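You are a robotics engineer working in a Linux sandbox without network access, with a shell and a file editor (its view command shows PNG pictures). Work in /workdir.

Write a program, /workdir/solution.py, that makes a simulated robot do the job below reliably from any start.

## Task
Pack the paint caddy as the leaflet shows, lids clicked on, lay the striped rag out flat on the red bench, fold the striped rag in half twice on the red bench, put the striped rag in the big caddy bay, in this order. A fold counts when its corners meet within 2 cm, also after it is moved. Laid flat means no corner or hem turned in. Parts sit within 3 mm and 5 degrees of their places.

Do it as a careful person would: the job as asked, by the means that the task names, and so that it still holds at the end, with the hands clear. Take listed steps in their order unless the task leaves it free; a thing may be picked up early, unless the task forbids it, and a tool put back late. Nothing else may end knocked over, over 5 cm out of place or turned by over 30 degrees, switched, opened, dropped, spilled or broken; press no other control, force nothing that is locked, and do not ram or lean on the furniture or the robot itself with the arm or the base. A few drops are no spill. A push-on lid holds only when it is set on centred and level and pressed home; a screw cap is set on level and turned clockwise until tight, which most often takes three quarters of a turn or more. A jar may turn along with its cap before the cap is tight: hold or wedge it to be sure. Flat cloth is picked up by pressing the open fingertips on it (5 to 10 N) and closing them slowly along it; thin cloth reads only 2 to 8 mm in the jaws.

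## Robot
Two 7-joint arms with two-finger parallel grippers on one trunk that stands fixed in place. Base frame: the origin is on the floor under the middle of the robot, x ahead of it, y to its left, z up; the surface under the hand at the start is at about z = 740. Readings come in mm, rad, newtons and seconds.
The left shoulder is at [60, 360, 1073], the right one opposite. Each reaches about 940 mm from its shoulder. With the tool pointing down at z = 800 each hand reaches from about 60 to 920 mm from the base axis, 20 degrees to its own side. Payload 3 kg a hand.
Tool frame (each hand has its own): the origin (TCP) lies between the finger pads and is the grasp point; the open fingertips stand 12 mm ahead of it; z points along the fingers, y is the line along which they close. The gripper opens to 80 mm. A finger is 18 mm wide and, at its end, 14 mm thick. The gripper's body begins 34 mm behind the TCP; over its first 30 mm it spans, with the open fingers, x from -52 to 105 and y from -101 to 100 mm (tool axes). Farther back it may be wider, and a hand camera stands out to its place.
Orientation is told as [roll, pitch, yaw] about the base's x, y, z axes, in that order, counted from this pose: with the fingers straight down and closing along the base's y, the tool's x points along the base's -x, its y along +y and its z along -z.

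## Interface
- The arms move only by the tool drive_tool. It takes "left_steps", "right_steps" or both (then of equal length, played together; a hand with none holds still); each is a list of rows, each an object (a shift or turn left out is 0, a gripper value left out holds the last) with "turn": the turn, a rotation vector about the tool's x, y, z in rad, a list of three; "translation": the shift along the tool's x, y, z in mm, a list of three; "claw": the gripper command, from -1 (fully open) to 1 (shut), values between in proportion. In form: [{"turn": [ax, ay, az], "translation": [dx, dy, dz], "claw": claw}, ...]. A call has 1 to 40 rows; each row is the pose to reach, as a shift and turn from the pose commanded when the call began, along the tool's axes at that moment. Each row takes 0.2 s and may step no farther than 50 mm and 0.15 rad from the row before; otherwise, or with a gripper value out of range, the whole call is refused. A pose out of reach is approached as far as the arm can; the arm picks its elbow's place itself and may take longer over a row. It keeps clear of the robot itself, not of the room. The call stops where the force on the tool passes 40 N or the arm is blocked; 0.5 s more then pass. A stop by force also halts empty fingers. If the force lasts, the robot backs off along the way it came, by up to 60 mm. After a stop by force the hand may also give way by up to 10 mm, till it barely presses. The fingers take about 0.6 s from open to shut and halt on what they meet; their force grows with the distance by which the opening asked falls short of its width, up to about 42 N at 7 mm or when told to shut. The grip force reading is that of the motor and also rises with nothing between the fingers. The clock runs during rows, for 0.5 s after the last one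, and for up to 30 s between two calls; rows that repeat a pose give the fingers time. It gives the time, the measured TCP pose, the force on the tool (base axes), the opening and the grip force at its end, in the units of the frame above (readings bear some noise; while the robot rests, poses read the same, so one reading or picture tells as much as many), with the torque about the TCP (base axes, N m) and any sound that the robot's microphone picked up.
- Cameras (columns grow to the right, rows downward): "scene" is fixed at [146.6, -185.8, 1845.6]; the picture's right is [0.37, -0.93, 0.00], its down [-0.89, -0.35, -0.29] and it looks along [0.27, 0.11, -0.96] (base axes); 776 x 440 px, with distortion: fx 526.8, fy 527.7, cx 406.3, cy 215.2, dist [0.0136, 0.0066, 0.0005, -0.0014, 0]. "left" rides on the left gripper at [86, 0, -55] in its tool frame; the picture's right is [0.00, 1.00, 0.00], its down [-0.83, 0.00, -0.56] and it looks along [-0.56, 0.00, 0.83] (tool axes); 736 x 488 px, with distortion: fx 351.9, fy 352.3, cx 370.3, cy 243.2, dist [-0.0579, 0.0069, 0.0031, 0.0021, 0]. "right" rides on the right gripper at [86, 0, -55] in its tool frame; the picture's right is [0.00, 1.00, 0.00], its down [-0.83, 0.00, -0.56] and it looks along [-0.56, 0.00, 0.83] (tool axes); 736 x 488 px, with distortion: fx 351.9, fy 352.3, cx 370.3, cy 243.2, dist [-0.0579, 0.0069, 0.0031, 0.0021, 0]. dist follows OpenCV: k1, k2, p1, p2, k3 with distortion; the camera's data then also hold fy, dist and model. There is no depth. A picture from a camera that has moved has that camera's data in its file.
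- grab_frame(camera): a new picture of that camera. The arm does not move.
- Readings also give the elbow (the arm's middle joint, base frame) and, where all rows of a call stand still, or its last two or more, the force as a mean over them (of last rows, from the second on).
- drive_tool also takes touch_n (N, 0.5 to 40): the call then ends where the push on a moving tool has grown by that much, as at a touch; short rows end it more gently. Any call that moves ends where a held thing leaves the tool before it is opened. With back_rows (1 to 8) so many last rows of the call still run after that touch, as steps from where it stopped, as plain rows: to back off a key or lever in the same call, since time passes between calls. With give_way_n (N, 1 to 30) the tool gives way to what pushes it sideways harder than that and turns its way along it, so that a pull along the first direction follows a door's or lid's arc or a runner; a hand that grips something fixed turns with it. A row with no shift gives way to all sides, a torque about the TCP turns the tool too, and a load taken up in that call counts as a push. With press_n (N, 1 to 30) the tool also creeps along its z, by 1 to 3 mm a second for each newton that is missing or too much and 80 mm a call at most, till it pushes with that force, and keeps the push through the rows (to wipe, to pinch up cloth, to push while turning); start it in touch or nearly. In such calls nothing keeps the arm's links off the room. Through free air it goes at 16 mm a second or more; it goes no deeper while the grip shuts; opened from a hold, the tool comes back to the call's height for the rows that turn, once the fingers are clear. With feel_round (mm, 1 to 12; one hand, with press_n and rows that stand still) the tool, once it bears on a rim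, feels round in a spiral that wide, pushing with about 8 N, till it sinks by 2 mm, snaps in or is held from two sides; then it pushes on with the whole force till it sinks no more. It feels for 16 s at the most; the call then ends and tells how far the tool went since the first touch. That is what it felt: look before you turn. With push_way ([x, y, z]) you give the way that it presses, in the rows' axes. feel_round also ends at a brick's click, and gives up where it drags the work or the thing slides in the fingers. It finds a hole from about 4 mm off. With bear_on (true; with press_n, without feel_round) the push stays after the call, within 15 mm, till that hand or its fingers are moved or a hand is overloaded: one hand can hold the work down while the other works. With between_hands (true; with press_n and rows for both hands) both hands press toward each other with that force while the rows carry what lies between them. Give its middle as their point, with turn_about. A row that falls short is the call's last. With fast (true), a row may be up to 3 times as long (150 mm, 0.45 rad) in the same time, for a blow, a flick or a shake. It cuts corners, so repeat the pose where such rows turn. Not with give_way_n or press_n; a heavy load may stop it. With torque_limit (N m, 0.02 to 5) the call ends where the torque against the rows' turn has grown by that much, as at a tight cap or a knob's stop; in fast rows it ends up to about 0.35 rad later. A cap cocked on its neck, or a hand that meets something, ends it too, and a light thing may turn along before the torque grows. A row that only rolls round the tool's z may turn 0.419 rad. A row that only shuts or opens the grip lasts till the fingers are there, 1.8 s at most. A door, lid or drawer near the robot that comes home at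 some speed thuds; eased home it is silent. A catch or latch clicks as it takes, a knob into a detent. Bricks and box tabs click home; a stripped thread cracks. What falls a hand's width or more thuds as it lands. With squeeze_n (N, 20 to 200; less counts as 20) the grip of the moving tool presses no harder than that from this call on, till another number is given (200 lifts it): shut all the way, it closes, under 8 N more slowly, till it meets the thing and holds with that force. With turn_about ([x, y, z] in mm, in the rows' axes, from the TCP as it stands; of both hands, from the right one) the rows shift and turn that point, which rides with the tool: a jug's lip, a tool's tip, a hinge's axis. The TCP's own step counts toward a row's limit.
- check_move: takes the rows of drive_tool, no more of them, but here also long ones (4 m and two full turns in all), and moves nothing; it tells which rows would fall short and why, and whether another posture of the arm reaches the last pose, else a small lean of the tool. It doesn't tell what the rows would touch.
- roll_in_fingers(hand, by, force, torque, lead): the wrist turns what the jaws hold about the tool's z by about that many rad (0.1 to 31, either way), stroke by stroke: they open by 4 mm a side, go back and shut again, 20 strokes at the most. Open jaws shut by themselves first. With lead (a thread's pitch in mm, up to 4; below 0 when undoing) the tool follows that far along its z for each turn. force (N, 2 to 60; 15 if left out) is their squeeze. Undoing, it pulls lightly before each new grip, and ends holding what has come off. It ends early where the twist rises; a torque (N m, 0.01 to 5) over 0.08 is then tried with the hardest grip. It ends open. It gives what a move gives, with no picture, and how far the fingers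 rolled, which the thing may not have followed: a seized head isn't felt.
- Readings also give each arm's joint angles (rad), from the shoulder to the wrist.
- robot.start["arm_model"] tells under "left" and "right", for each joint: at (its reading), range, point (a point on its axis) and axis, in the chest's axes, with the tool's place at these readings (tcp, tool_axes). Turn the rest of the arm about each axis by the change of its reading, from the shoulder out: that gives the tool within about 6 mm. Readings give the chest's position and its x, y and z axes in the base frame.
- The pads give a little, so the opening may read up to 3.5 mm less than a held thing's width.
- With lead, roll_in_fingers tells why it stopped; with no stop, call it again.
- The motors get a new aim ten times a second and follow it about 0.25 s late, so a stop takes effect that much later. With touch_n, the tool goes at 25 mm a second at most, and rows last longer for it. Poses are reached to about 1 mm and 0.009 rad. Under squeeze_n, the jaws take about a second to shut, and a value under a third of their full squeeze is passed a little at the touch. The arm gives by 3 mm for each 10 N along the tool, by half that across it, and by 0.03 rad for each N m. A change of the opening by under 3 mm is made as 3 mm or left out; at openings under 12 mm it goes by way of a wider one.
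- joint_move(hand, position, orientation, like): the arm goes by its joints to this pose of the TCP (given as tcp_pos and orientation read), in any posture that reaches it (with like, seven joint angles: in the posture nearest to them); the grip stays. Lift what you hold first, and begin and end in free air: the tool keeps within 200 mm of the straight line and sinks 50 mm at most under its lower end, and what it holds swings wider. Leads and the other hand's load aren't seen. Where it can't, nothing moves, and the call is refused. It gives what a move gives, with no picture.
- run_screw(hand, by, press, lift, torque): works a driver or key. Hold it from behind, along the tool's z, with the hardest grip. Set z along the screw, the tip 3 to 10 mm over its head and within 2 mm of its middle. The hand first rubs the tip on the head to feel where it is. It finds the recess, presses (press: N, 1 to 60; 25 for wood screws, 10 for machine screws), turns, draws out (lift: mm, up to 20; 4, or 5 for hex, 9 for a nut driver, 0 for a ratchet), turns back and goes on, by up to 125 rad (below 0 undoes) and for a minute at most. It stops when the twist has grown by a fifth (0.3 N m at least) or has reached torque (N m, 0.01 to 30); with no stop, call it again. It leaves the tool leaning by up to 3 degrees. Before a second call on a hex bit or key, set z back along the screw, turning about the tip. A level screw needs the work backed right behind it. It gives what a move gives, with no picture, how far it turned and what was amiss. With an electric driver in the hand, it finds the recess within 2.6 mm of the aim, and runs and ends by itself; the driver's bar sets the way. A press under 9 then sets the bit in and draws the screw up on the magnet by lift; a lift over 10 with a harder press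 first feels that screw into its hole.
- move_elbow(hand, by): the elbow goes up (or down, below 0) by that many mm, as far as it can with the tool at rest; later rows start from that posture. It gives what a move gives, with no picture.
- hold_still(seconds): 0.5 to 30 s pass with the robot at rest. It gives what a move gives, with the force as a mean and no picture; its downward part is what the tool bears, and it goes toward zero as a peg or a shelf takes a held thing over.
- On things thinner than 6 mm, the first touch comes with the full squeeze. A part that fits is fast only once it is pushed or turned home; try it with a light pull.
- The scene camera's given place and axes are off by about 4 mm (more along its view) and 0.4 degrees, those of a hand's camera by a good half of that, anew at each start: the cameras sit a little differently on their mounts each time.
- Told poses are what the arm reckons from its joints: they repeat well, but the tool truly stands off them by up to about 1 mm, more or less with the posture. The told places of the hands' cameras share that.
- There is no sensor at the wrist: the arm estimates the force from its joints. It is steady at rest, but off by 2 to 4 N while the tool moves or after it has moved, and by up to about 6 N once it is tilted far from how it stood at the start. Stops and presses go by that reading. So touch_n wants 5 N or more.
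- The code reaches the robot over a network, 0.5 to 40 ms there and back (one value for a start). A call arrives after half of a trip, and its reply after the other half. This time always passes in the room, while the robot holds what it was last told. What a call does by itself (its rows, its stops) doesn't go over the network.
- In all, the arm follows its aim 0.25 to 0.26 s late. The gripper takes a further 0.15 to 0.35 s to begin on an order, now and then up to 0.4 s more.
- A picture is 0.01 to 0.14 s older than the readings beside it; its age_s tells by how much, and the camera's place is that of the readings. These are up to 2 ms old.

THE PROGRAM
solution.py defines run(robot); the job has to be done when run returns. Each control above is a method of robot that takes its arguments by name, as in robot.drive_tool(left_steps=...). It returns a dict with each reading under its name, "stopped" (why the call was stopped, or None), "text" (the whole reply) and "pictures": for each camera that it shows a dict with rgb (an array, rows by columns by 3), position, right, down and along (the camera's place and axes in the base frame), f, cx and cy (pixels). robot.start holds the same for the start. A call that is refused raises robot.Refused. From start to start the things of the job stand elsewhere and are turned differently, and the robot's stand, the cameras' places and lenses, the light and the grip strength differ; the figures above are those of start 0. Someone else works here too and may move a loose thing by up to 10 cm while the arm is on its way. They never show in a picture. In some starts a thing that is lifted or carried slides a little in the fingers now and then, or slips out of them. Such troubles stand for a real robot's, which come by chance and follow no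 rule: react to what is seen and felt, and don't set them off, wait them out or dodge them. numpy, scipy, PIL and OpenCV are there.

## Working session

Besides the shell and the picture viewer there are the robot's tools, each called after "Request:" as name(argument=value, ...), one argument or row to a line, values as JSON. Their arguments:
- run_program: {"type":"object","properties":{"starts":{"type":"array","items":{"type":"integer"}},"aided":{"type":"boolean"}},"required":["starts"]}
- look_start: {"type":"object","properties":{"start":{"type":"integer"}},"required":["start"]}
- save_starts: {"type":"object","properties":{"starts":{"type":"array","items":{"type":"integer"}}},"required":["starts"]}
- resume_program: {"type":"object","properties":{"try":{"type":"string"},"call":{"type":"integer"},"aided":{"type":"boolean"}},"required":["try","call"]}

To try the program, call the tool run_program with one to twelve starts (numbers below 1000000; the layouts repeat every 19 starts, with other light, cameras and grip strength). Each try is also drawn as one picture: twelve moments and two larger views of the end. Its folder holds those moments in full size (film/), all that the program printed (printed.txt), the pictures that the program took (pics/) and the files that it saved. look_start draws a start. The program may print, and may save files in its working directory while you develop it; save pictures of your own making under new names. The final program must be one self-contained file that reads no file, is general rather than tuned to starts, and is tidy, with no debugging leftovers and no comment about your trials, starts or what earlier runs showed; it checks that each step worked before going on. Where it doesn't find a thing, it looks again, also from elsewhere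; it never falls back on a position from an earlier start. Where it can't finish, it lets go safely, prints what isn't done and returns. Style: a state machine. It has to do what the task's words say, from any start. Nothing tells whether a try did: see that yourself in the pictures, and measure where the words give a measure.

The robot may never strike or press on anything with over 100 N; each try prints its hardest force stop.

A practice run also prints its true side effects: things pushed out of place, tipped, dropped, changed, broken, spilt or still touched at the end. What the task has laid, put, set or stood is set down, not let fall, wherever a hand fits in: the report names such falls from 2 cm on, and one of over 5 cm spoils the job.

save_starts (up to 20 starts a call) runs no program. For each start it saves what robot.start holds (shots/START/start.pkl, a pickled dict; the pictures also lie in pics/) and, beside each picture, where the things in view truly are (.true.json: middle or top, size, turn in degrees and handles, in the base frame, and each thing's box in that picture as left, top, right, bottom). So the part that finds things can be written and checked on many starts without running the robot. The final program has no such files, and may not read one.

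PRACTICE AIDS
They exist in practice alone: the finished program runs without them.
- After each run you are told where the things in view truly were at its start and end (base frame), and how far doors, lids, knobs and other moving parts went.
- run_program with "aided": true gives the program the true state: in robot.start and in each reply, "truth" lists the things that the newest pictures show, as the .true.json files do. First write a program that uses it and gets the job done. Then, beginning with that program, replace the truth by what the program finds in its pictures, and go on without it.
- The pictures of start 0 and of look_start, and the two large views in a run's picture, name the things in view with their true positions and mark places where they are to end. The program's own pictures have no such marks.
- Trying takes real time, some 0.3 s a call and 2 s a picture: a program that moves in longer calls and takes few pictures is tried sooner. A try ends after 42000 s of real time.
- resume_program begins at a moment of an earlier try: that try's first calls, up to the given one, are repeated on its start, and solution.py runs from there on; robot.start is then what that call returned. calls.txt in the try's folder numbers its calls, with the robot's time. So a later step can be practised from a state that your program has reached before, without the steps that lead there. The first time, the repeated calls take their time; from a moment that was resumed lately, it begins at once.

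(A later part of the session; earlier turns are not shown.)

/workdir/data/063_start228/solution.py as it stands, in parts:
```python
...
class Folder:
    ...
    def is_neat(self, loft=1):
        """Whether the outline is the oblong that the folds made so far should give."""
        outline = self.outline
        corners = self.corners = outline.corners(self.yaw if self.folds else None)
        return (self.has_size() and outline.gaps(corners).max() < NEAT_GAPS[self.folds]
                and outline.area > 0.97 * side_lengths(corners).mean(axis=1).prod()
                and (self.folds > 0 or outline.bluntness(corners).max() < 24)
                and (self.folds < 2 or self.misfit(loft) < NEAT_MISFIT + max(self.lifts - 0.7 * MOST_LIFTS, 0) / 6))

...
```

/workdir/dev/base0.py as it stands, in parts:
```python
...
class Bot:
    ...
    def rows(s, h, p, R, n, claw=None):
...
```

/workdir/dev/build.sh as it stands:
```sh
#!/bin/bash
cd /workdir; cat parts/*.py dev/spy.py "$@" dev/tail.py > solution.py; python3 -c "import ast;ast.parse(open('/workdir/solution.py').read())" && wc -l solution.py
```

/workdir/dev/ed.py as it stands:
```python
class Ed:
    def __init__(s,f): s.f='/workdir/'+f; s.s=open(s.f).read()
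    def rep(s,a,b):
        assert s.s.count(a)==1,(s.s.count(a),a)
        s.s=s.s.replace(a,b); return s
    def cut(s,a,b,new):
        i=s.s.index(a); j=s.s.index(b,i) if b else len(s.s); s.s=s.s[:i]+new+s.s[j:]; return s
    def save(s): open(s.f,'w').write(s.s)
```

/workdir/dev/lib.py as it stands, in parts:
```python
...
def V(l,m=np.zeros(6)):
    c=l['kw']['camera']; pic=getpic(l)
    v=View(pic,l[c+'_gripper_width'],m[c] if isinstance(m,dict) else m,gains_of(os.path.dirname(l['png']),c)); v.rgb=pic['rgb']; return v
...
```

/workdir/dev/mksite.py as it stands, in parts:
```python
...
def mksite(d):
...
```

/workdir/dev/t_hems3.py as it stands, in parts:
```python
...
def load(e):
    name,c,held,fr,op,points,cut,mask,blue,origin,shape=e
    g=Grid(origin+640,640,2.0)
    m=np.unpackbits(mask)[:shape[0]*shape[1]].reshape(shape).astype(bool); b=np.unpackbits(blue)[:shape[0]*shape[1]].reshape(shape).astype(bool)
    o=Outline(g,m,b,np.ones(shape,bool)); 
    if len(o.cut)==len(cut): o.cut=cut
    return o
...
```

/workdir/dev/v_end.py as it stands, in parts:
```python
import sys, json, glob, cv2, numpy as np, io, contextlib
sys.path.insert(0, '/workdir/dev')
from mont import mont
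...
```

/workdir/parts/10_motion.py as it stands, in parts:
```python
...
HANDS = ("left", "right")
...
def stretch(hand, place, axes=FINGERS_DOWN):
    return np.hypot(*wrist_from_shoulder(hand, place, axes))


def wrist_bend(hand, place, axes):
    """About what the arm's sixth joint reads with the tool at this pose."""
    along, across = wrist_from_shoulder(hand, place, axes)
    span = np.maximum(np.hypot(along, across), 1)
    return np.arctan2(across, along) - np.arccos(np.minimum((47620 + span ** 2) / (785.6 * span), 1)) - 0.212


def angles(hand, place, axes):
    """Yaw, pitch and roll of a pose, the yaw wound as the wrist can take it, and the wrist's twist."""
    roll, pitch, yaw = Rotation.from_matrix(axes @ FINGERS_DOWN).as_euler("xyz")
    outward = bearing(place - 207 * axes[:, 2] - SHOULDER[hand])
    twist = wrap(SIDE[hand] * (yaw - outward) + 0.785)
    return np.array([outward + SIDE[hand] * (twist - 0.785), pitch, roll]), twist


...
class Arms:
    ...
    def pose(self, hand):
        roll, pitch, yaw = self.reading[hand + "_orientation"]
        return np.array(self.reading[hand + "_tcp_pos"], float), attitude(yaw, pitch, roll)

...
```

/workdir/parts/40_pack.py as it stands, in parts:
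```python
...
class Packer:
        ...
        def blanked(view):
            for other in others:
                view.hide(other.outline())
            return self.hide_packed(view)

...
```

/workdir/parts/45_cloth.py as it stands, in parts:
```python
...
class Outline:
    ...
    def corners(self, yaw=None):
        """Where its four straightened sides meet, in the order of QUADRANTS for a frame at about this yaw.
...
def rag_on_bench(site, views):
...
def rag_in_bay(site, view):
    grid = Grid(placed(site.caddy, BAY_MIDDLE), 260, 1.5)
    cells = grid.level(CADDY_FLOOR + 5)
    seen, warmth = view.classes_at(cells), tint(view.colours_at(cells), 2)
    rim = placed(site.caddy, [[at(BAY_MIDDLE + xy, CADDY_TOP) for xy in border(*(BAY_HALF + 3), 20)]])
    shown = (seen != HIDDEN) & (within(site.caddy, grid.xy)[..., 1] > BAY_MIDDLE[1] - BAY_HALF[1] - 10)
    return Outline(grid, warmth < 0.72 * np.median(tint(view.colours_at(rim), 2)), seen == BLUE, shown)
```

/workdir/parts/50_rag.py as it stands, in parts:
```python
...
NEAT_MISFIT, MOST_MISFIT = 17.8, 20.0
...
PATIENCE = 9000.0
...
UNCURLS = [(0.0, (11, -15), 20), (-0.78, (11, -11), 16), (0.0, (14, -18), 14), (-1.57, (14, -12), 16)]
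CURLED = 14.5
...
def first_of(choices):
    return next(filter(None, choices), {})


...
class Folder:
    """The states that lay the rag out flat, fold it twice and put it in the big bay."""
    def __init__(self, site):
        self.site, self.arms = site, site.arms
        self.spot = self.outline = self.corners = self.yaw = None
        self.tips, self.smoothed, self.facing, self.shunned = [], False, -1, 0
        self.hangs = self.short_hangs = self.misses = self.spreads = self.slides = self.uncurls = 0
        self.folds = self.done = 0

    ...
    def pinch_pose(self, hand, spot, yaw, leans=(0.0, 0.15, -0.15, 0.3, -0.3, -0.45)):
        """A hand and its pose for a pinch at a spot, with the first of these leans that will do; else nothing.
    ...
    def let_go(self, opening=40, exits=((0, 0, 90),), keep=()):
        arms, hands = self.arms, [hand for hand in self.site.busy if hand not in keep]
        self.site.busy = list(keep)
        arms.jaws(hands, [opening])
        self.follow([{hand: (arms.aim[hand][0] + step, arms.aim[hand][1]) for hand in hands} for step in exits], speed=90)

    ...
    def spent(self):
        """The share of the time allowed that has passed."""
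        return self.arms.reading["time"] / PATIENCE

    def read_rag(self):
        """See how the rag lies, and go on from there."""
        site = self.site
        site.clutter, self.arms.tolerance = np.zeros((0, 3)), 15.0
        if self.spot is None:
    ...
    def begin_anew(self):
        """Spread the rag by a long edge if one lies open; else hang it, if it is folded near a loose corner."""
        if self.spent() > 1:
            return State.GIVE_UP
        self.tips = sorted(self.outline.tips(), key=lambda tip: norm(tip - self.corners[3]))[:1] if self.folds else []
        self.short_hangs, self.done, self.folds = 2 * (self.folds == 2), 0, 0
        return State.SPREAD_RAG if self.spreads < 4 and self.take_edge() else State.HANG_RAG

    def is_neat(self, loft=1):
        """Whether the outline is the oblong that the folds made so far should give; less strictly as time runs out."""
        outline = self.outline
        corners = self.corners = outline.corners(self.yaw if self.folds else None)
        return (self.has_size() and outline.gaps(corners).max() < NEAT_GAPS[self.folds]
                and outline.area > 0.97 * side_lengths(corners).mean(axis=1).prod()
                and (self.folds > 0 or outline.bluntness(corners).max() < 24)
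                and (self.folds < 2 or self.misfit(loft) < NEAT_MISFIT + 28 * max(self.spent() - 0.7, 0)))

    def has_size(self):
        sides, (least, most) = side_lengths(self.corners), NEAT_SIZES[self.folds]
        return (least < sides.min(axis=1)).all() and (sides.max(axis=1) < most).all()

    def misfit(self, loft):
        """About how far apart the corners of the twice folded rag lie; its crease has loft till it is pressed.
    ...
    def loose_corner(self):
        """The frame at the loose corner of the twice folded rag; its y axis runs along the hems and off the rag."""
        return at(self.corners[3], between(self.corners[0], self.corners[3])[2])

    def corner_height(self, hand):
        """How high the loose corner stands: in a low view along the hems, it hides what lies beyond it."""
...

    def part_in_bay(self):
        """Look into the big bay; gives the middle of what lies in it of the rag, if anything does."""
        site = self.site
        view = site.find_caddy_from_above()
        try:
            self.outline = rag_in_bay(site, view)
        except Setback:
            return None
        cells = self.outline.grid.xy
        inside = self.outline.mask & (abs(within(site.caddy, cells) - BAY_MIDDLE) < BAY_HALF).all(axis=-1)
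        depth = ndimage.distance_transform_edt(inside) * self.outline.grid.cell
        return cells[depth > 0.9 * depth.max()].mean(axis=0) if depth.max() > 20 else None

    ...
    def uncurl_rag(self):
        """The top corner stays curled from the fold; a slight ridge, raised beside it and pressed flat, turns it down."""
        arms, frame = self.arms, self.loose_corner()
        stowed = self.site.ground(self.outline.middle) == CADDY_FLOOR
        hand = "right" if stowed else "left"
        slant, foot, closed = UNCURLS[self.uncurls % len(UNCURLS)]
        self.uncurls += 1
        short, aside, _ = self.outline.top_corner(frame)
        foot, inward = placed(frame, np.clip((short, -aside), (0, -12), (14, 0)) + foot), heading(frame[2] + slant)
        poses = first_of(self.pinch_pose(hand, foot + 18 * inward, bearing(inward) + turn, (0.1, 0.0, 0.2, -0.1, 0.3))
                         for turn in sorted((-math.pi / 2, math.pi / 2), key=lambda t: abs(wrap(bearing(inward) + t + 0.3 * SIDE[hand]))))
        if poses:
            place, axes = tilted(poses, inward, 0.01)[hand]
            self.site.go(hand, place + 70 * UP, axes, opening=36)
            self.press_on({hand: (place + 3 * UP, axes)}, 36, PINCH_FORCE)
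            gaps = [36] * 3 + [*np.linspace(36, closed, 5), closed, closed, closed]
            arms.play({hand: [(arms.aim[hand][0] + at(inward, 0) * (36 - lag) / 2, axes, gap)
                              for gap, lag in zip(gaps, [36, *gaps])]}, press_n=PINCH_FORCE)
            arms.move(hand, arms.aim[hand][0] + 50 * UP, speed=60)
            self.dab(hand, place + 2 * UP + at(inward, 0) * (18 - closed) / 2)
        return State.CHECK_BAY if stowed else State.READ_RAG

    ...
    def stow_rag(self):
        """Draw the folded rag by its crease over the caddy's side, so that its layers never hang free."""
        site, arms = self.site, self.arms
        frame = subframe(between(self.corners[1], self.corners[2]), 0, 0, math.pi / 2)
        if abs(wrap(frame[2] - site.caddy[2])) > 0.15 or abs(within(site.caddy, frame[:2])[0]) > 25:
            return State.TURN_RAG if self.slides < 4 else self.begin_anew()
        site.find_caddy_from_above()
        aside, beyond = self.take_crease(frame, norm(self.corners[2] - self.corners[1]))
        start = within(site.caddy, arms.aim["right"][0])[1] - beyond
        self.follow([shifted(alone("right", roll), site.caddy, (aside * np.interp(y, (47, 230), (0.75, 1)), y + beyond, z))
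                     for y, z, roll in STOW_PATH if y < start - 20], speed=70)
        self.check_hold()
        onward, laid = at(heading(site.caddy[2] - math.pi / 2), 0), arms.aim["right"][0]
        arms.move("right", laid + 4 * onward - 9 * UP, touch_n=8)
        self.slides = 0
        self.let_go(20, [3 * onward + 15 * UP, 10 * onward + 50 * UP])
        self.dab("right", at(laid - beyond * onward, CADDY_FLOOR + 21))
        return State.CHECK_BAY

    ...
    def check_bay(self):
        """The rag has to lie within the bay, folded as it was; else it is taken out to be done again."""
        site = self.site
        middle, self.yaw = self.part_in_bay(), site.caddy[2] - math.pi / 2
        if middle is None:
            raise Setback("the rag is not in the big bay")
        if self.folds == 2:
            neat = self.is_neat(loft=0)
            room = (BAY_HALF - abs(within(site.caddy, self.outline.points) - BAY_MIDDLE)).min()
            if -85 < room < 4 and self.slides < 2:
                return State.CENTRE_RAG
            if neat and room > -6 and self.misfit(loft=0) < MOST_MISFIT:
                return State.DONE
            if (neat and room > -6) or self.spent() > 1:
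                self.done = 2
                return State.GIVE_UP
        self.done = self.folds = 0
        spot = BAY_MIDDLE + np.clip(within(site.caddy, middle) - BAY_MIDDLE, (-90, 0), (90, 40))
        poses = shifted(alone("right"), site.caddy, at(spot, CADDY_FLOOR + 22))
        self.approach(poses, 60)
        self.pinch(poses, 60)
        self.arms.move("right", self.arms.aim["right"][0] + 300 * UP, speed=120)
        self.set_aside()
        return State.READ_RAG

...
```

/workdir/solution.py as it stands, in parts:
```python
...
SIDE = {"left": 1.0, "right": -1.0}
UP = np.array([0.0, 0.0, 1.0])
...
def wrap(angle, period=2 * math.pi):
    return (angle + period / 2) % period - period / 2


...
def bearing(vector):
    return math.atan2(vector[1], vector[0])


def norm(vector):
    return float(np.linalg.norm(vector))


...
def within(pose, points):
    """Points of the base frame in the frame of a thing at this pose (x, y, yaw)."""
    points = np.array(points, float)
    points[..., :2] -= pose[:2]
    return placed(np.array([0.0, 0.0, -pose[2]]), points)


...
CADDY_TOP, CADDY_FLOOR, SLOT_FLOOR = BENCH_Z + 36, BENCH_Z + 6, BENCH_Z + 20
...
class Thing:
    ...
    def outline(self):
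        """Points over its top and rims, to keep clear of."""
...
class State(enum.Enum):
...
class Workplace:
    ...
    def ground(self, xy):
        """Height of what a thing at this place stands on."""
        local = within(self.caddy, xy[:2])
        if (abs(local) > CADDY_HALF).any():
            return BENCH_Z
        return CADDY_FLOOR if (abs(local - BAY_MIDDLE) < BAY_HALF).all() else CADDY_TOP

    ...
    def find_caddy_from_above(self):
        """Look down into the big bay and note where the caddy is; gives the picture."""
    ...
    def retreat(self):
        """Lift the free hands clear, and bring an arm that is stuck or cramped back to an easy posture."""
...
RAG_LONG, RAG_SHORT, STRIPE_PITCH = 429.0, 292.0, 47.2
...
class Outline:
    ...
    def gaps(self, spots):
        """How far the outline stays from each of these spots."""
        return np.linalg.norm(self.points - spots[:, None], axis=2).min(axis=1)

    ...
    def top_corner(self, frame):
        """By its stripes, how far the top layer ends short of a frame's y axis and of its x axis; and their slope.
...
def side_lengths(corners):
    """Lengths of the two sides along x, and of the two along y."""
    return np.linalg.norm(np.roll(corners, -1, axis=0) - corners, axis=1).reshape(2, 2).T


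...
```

```bash
cd /workdir; cat > /tmp/p66b.py <<'EOF'
import sys; sys.path.insert(0, '/workdir/dev')
from ed import Ed
e = Ed('parts/50_rag.py')
e.rep("""        return self.arms.reading["time"] / PATIENCE
""", """        return self.arms.reading["time"] / PATIENCE

    def allowance(self):
        \"\"\"By how much more the corners may miss each other as time runs out.\"\"\"
        return 28 * max(self.spent() - 0.7, 0)
""")
e.rep("""NEAT_MISFIT + 28 * max(self.spent() - 0.7, 0)))""", """NEAT_MISFIT + self.allowance()))""")
e.rep("""should give; less strictly as time runs out.""", """should give.""")
e.rep("""    def part_in_bay(self):
""", """    def parting(self, height, loft):
        \"\"\"The misfit of the corners with the top one standing this high.\"\"\"
        return max(self.misfit(loft), math.hypot(height - 1, 0.7 * self.misfit(loft)))

    def part_in_bay(self):
""")
e.rep("""        site.find_caddy_from_above()
        aside, beyond""", """        height = self.corner_height("left")
        if height > CURLED and self.uncurls < len(UNCURLS):
            return State.UNCURL_RAG
        if self.parting(height, loft=1) > MOST_MISFIT + self.allowance():
            return self.begin_anew()
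        site.find_caddy_from_above()
        aside, beyond""")
e.rep("""        self.slides = 0
        self.let_go(20, [3""", """        self.slides = self.uncurls = 0
        self.let_go(20, [3""")
e.cut("""            if neat and room > -6 and self.misfit(loft=0) < MOST_MISFIT:""", """                self.done = 2""", """            parting = math.inf
            if neat and room > -6:
                height = self.corner_height("right")
                if height > CURLED and self.uncurls < len(UNCURLS):
                    return State.UNCURL_RAG
                parting = self.parting(height, loft=0)
                site.retreat()
            if parting < MOST_MISFIT:
                return State.DONE
            if parting < MOST_MISFIT + self.allowance() or self.spent() > 1:
""")
e.rep("""        poses = first_of(self.pinch_pose(hand, foot + 18 * inward, bearing(inward) + turn, (0.1, 0.0, 0.2, -0.1, 0.3))
                         for turn in sorted((-math.pi / 2, math.pi / 2), key=lambda t: abs(wrap(bearing(inward) + t + 0.3 * SIDE[hand]))))
""", """        yaw = wrap(bearing(inward) + math.pi / 2 + 0.5, math.pi) - 0.5
        poses = first_of(self.pinch_pose(hand, foot + 18 * inward, yaw + turn, (0.1, 0.0, 0.2, -0.1, 0.3))
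                         for turn in (0.0, math.pi))
""")
e.save()
EOF
python /tmp/p66b.py
cat > dev/v066.py <<'EOF'

# ---- dev: corner height and uncurl trials
_rs = run_states
CAP = 2350
def run_states(site, steps, state):
    robot = site.robot
    def wrap_(k, f):
        def g():
            t = _tm.time() - robot.t0
            print('==', k.name, getattr(f.__self__, 'name', ''), round(t))
            if t > CAP + 350 or t > CAP - 300 and k.name in ('HANG_RAG', 'SPAN_RAG', 'SPREAD_RAG', 'SMOOTH_RAG') or t > CAP and k.name in ('FOLD_ONCE', 'FOLD_TWICE', 'SURVEY', 'PICK'): raise RuntimeError('cap')
            return f()
        return g
    return _rs(site, {k: wrap_(k, f) for k, f in steps.items()}, state)
def truec(f, frame=None):
    c = np.array(f.site.robot.truth['striped rag']['own_corners'], float)
    if frame is not None: c = within(frame, c) - UP * f.site.ground(f.outline.middle)
    return c
def spread_of(c): return np.linalg.norm((c[:, None] - c)[..., :2], axis=2).max()
_ne = Folder.is_neat
def _is_neat(self, loft=1):
    r = _ne(self, loft); o = self.outline
    sides = side_lengths(self.corners)
    print('QUAD', self.folds, r, sides.round().tolist(), o.gaps(self.corners).round().tolist(), round(self.misfit(loft), 1) if self.folds == 2 and self.has_size() else '')
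    if self.folds == 0: return r or self.has_size() and o.gaps(self.corners).max() < 22
    if self.folds == 1: return r or o.area < 0.58 * RAG_LONG * RAG_SHORT and sides[0].min() > 270 and 195 < sides[1].min()
    return r or spread_of(truec(self)) < 45
Folder.is_neat = _is_neat
_chh = Folder.corner_height
def _height(self, hand):
    h = _chh(self, hand); fr = self.loose_corner(); c = truec(self, fr)
    print('HEIGHT', hand, h, 'true', c.round().astype(int).tolist(), 'top', np.round(self.outline.top_corner(fr), 2).tolist(), 'misfit', round(self.misfit(int(hand == 'left')), 1), '#', self.site.robot.n)
    with open('heights.pkl', 'ab') as f: _pk.dump(dict(n=self.site.robot.n, hand=hand, h=h, frame=fr, true=c, top=self.outline.top_corner(fr), ground=self.site.ground(self.outline.middle), mount=self.site.mounts[hand], gains=self.site.gains[hand], misfit=self.misfit(int(hand == 'left')), corners=self.corners), f)
    return c[:, 2].max() + 4
Folder.corner_height = _height
Folder.parting = lambda self, height, loft: 0.0
_un = Folder.uncurl_rag
def _uncurl(self):
    robot = self.site.robot
    key = int(robot.start['left_tcp_pos'][0] * 10 + robot.start['right_tcp_pos'][1] * 10)
    stowed = self.site.ground(self.outline.middle) == CADDY_FLOOR
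    fr = self.loose_corner(); before = truec(self, fr)
    if not hasattr(self, 'rolled'):
        self.rolled = True; UNCURLS[:] = UNCURLS[key % 4:] + UNCURLS[:key % 4]
    if not stowed and self.slides == 0 and key % 3:
        self.uncurls += 1; return State.STOW_RAG
    variant = UNCURLS[self.uncurls % len(UNCURLS)]; n = robot.n
    r = _un(self); robot.grab_frame(camera='right' if stowed else 'left')
    print('UNCURL', 'bay' if stowed else 'bench', variant, before.round().astype(int).tolist(), '->', truec(self, fr).round().astype(int).tolist(), 'top', np.round(self.outline.top_corner(fr), 1).tolist(), '#', n, robot.n)
    return r
Folder.uncurl_rag = _uncurl
_dab = Folder.dab
def _dab2(self, hand, place):
    self.site.robot.grab_frame(camera=hand); print('BEFOREDAB', truec(self, self.loose_corner()).round().astype(int).tolist(), '#', self.site.robot.n)
    _dab(self, hand, place)
Folder.dab = _dab2
EOF
dev/build.sh dev/v066.py; python -m pyflakes solution.py 2>/dev/null | head; sed -n '/def uncurl_rag/,/def slide/p' parts/50_rag.py; grep -h -o '"left_tcp_pos": \[[^]]*\]' -r runs/065_start256 2>/dev/null | head -1; python - <<'EOF'
import pickle,glob
for f in sorted(glob.glob('/workdir/shots/*/start.pkl'))[:20]:
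    s=pickle.load(open(f,'rb')); key=int(s['left_tcp_pos'][0]*10+s['right_tcp_pos'][1]*10); print(f.split('/')[-2], key%4, key%3, end=' | ')
EOF
```

```text
2769 solution.py
    def uncurl_rag(self):
        """The top corner stays curled from the fold; a slight ridge, raised beside it and pressed flat, turns it down."""
        arms, frame = self.arms, self.loose_corner()
        stowed = self.site.ground(self.outline.middle) == CADDY_FLOOR
        hand = "right" if stowed else "left"
        slant, foot, closed = UNCURLS[self.uncurls % len(UNCURLS)]
        self.uncurls += 1
        short, aside, _ = self.outline.top_corner(frame)
        foot, inward = placed(frame, np.clip((short, -aside), (0, -12), (14, 0)) + foot), heading(frame[2] + slant)
        yaw = wrap(bearing(inward) + math.pi / 2 + 0.5, math.pi) - 0.5
        poses = first_of(self.pinch_pose(hand, foot + 18 * inward, yaw + turn, (0.1, 0.0, 0.2, -0.1, 0.3))
                         for turn in (0.0, math.pi))
        if poses:
            place, axes = tilted(poses, inward, 0.01)[hand]
            self.site.go(hand, place + 70 * UP, axes, opening=36)
            self.press_on({hand: (place + 3 * UP, axes)}, 36, PINCH_FORCE)
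            gaps = [36] * 3 + [*np.linspace(36, closed, 5), closed, closed, closed]
            arms.play({hand: [(arms.aim[hand][0] + at(inward, 0) * (36 - lag) / 2, axes, gap)
                              for gap, lag in zip(gaps, [36, *gaps])]}, press_n=PINCH_FORCE)
            arms.move(hand, arms.aim[hand][0] + 50 * UP, speed=60)
            self.dab(hand, place + 2 * UP + at(inward, 0) * (18 - closed) / 2)
        return State.CHECK_BAY if stowed else State.READ_RAG

    def slide(self, hand, ground, start, goal):
0 0 2 | 1 3 2 | 10 2 0 | 11 2 2 | 12 0 2 | 13 2 2 | 14 1 2 | 15 2 1 | 16 1 0 | 17 3 1 | 18 2 0 | 2 0 0 | 3 1 2 | 4 0 0 | 5 1 0 | 6 2 2 | 7 1 0 | 8 1 1 | 9 1 0 | 
```

```bash
cd /workdir; python - <<'EOF'
import sys; sys.path.insert(0,'/workdir/dev')
from ed import Ed
e = Ed('dev/v066.py')
e.rep("self.uncurls += 1; return State.STOW_RAG", "self.uncurls += 1 if key % 3 == 1 else 99; return State.STOW_RAG")
e.save()
EOF
dev/build.sh dev/v066.py; cat dev/lib.py | head -70; ls data | grep 062; ls data/062_start211 | head; grep -n "^== \(UNCURL\|STOW\|CHECK_BAY\)" data/062_start2*/printed.txt | head -20
```

```text
2769 solution.py
import sys,time,collections,functools; sys.path.insert(0,'/workdir/dev')
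from rl import *; from mont import mont
for _f in sorted(glob.glob('/workdir/parts/*.py')): exec(compile(open(_f).read(),_f,'exec'))
np.set_printoptions(precision=2,suppress=True,linewidth=200)
PAL=np.array([(0,0,0),(90,90,150),(0,0,255),(120,170,200),(255,255,255),(0,128,255),(0,255,255),(255,80,0),(0,200,0),(90,90,90)],np.uint8)
@functools.cache
def gains_of(d,c):
    f=sorted(p for p in glob.glob(f'{d}/*_{c}.png') if not os.path.basename(p).startswith('000'))[0]
    return white_balance(cv2.imread(f)[:,:,::-1])
def V(l,m=np.zeros(6)):
    c=l['kw']['camera']; pic=getpic(l)
    v=View(pic,l[c+'_gripper_width'],m[c] if isinstance(m,dict) else m,gains_of(os.path.dirname(l['png']),c)); v.rgb=pic['rgb']; return v
def both(v): return [v.rgb[::-1,::-1,::-1],PAL[v.classes][::-1,::-1]]
class Fake: pass
def fake_site(l):
    r=Fake(); r.start=l; return Workplace(r)
062_start211
062_start213
062_start214
062_start216
062_start217
062_start218
062_start219
062_start220
062_start222
062_start223
062_start224
062_start225
calls.txt
film
film.png
log.pkl
pics
printed.txt
site.pkl
solution.py
data/062_start211/printed.txt:463:== UNCURL_RAG  1315
data/062_start211/printed.txt:482:== STOW_RAG  1379
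data/062_start211/printed.txt:495:== STOW_RAG  1433
data/062_start211/printed.txt:531:== CHECK_BAY  1660
data/062_start211/printed.txt:542:== CHECK_BAY  1706
data/062_start211/printed.txt:822:== UNCURL_RAG  3162
data/062_start211/printed.txt:841:== STOW_RAG  3231
data/062_start211/printed.txt:854:== STOW_RAG  3284
data/062_start211/printed.txt:889:== CHECK_BAY  3498
data/062_start211/printed.txt:900:== CHECK_BAY  3547
data/062_start213/printed.txt:479:== UNCURL_RAG  1611
data/062_start213/printed.txt:502:== STOW_RAG  1689
data/062_start213/printed.txt:515:== STOW_RAG  1738
data/062_start213/printed.txt:551:== CHECK_BAY  1963
data/062_start213/printed.txt:562:== CHECK_BAY  2015
data/062_start213/printed.txt:790:== UNCURL_RAG  3324
data/062_start213/printed.txt:809:== STOW_RAG  3396
data/062_start213/printed.txt:822:== STOW_RAG  3454
data/062_start213/printed.txt:857:== CHECK_BAY  3693
data/062_start213/printed.txt:868:== CHECK_BAY  3753
```

```bash
cd /workdir; cat > dev/t_unc.py <<'EOF'
from mksite import *
import copy
for d in sorted(glob.glob('/workdir/data/062_start2*')):
    try: site, S = mksite(d)
    except Exception as e: print(d, e); continue
    for tag in ('STOW_RAG', 'CHECK_BAY'):
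        idx = [i for i, (s, l) in enumerate(S) if s.startswith(tag)]
        if not idx: continue
        i = idx[0]
        if tag == 'STOW_RAG': i = max(j for j in range(i) if S[j][0].startswith('READ_RAG') and S[j][1]['kw']['camera'] == 'left')
        l = S[i][1]; f = Folder(site); site.arms.reading = l; site.arms.aim = {h: site.arms.pose(h) for h in HANDS}
        v = V(l, site.mounts)
        f.outline = rag_on_bench(site, [f.blanked('left', v)]) if tag == 'STOW_RAG' else rag_in_bay(site, v)
        f.folds, f.yaw = 2, site.caddy[2] - math.pi / 2
        f.corners = f.outline.corners(f.yaw)
        log = []
        def play(rows, **o):
            for h, r in rows.items(): site.arms.aim[h] = r[-1][:2]
            h = 'left' if tag == 'STOW_RAG' else 'right'
            if h in rows: log.append((site.arms.aim[h][0].round().tolist(), angles(h, *site.arms.aim[h])[0].round(2).tolist(), round(float(stretch(h, *site.arms.aim[h]))), round(float(wrist_bend(h, *site.arms.aim[h])), 2)))
        site.arms.play = play; site.look = lambda h: v
        print(d[-3:], tag, 'h', f.corner_height('left' if tag == 'STOW_RAG' else 'right'), log[-1])
        for k in range(4):
            log.clear(); r = f.uncurl_rag(); print('   ', k, r.name, log[2] if log else None)
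EOF
cd dev; timeout 400 python t_unc.py 2>&1 | head -90
```

```text
211 STOW_RAG h 8.5 ([464.0, 200.0, 817.0], [0.0, -0.25, 0.0], 311, -0.05)
    0 READ_RAG ([565.0, 169.0, 762.0], [0.01, -0.1, -0.01], 447, 0.22)
    1 READ_RAG ([556.0, 174.0, 762.0], [-0.77, -0.1, -0.01], 439, 0.21)
    2 READ_RAG ([562.0, 166.0, 762.0], [0.01, -0.1, -0.01], 445, 0.21)
    3 READ_RAG ([550.0, 184.0, 762.0], [-1.56, -0.1, -0.01], 441, 0.3)
211 CHECK_BAY h 40.0 ([409.0, -109.0, 823.0], [0.4, -0.25, 0.0], 303, -0.06)
    0 CHECK_BAY ([510.0, -87.0, 762.0], [0.4, -0.1, -0.01], 434, 0.19)
    1 CHECK_BAY ([500.0, -86.0, 762.0], [-0.38, -0.1, -0.01], 434, 0.25)
    2 CHECK_BAY ([509.0, -91.0, 768.0], [0.4, -0.1, -0.01], 429, 0.2)
    3 CHECK_BAY None
213 STOW_RAG h 11.5 ([557.0, 100.0, 817.0], [0.02, -0.25, -0.0], 437, 0.17)
    0 READ_RAG ([659.0, 69.0, 762.0], [0.02, -0.1, -0.01], 570, 0.48)
    1 READ_RAG ([650.0, 74.0, 762.0], [-0.76, -0.1, -0.01], 561, 0.46)
    2 READ_RAG ([656.0, 66.0, 762.0], [0.02, -0.1, -0.01], 569, 0.48)
    3 READ_RAG ([644.0, 84.0, 762.0], [-1.55, -0.1, -0.01], 561, 0.53)
213 CHECK_BAY h 14.0 ([480.0, -207.0, 823.0], [0.69, -0.25, 0.0], 321, -0.02)
    0 CHECK_BAY None
    1 CHECK_BAY ([570.0, -169.0, 762.0], [-0.09, -0.1, -0.01], 453, 0.24)
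    2 CHECK_BAY None
    3 CHECK_BAY None
214 STOW_RAG h 3.5 ([553.0, 150.0, 817.0], [0.01, -0.25, 0.0], 410, 0.11)
    0 READ_RAG ([655.0, 118.0, 762.0], [0.01, -0.1, -0.01], 546, 0.42)
    1 READ_RAG ([646.0, 124.0, 762.0], [-0.77, -0.1, -0.01], 538, 0.41)
    2 READ_RAG ([652.0, 115.0, 762.0], [0.01, -0.1, -0.01], 545, 0.42)
    3 READ_RAG ([640.0, 133.0, 762.0], [-1.56, -0.1, -0.01], 540, 0.49)
214 CHECK_BAY h 12.5 ([548.0, -174.0, 823.0], [0.03, -0.25, 0.0], 395, 0.09)
    0 CHECK_BAY ([651.0, -204.0, 768.0], [0.03, -0.1, -0.01], 515, 0.37)
    1 CHECK_BAY ([642.0, -199.0, 768.0], [-0.75, -0.1, -0.01], 517, 0.44)
    2 CHECK_BAY ([648.0, -207.0, 768.0], [0.03, -0.1, -0.01], 511, 0.36)
    3 CHECK_BAY ([635.0, -190.0, 768.0], [-1.54, -0.1, -0.01], 528, 0.55)
216 STOW_RAG h 40.0 ([547.0, 203.0, 817.0], [0.03, -0.25, -0.0], 386, 0.07)
    0 READ_RAG ([642.0, 173.0, 762.0], [0.03, -0.1, -0.01], 517, 0.36)
    1 READ_RAG ([633.0, 177.0, 762.0], [-0.75, -0.1, -0.01], 509, 0.35)
    2 READ_RAG ([639.0, 169.0, 762.0], [0.03, -0.1, -0.01], 515, 0.35)
    3 READ_RAG ([627.0, 187.0, 762.0], [-1.54, -0.1, -0.01], 512, 0.44)
216 CHECK_BAY h 32.5 ([545.0, -121.0, 823.0], [-0.05, -0.25, -0.0], 416, 0.15)
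    0 CHECK_BAY ([641.0, -158.0, 768.0], [-0.05, -0.1, -0.01], 520, 0.38)
    1 CHECK_BAY ([632.0, -153.0, 768.0], [-0.83, -0.1, -0.01], 525, 0.47)
    2 CHECK_BAY ([638.0, -161.0, 768.0], [-0.05, -0.1, -0.01], 516, 0.38)
    3 CHECK_BAY ([626.0, -143.0, 768.0], [1.52, -0.1, 0.01], 523, 0.46)
222 STOW_RAG h 21.5 ([555.0, 249.0, 817.0], [0.0, -0.25, 0.0], 380, 0.04)
    0 READ_RAG ([653.0, 223.0, 762.0], [0.0, -0.1, -0.01], 513, 0.35)
    1 READ_RAG ([644.0, 228.0, 762.0], [-0.78, -0.1, -0.01], 507, 0.36)
    2 READ_RAG ([650.0, 220.0, 762.0], [0.0, -0.1, -0.01], 511, 0.34)
    3 READ_RAG ([638.0, 238.0, 762.0], [-1.57, -0.1, -0.01], 512, 0.45)
222 CHECK_BAY h 11.5 ([555.0, -69.0, 823.0], [0.01, -0.25, 0.0], 449, 0.21)
    0 CHECK_BAY ([656.0, -89.0, 768.0], [0.02, -0.1, -0.01], 559, 0.47)
    1 CHECK_BAY ([648.0, -84.0, 768.0], [-0.76, -0.1, -0.01], 565, 0.56)
    2 CHECK_BAY ([653.0, -92.0, 768.0], [0.02, -0.1, -0.01], 556, 0.46)
    3 CHECK_BAY ([641.0, -75.0, 768.0], [1.59, -0.1, 0.01], 562, 0.54)
225 STOW_RAG h 19.5 ([555.0, 41.0, 817.0], [0.04, -0.25, 0.0], 467, 0.25)
    0 READ_RAG ([654.0, 14.0, 762.0], [0.04, -0.1, -0.01], 592, 0.54)
    1 READ_RAG ([645.0, 19.0, 762.0], [-0.74, -0.1, -0.01], 581, 0.5)
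    2 READ_RAG ([651.0, 11.0, 762.0], [0.04, -0.1, -0.01], 591, 0.53)
    3 READ_RAG ([639.0, 28.0, 762.0], [-1.53, -0.1, -0.01], 580, 0.56)
225 CHECK_BAY h 20.5 ([556.0, -281.0, 823.0], [0.04, -0.25, 0.0], 372, 0.04)
    0 CHECK_BAY ([655.0, -302.0, 768.0], [0.04, -0.1, -0.01], 502, 0.34)
    1 CHECK_BAY ([647.0, -297.0, 768.0], [-0.74, -0.1, -0.01], 501, 0.38)
    2 CHECK_BAY ([653.0, -305.0, 768.0], [0.04, -0.1, -0.01], 499, 0.33)
    3 CHECK_BAY ([640.0, -287.0, 768.0], [-1.53, -0.1, -0.01], 510, 0.49)
```

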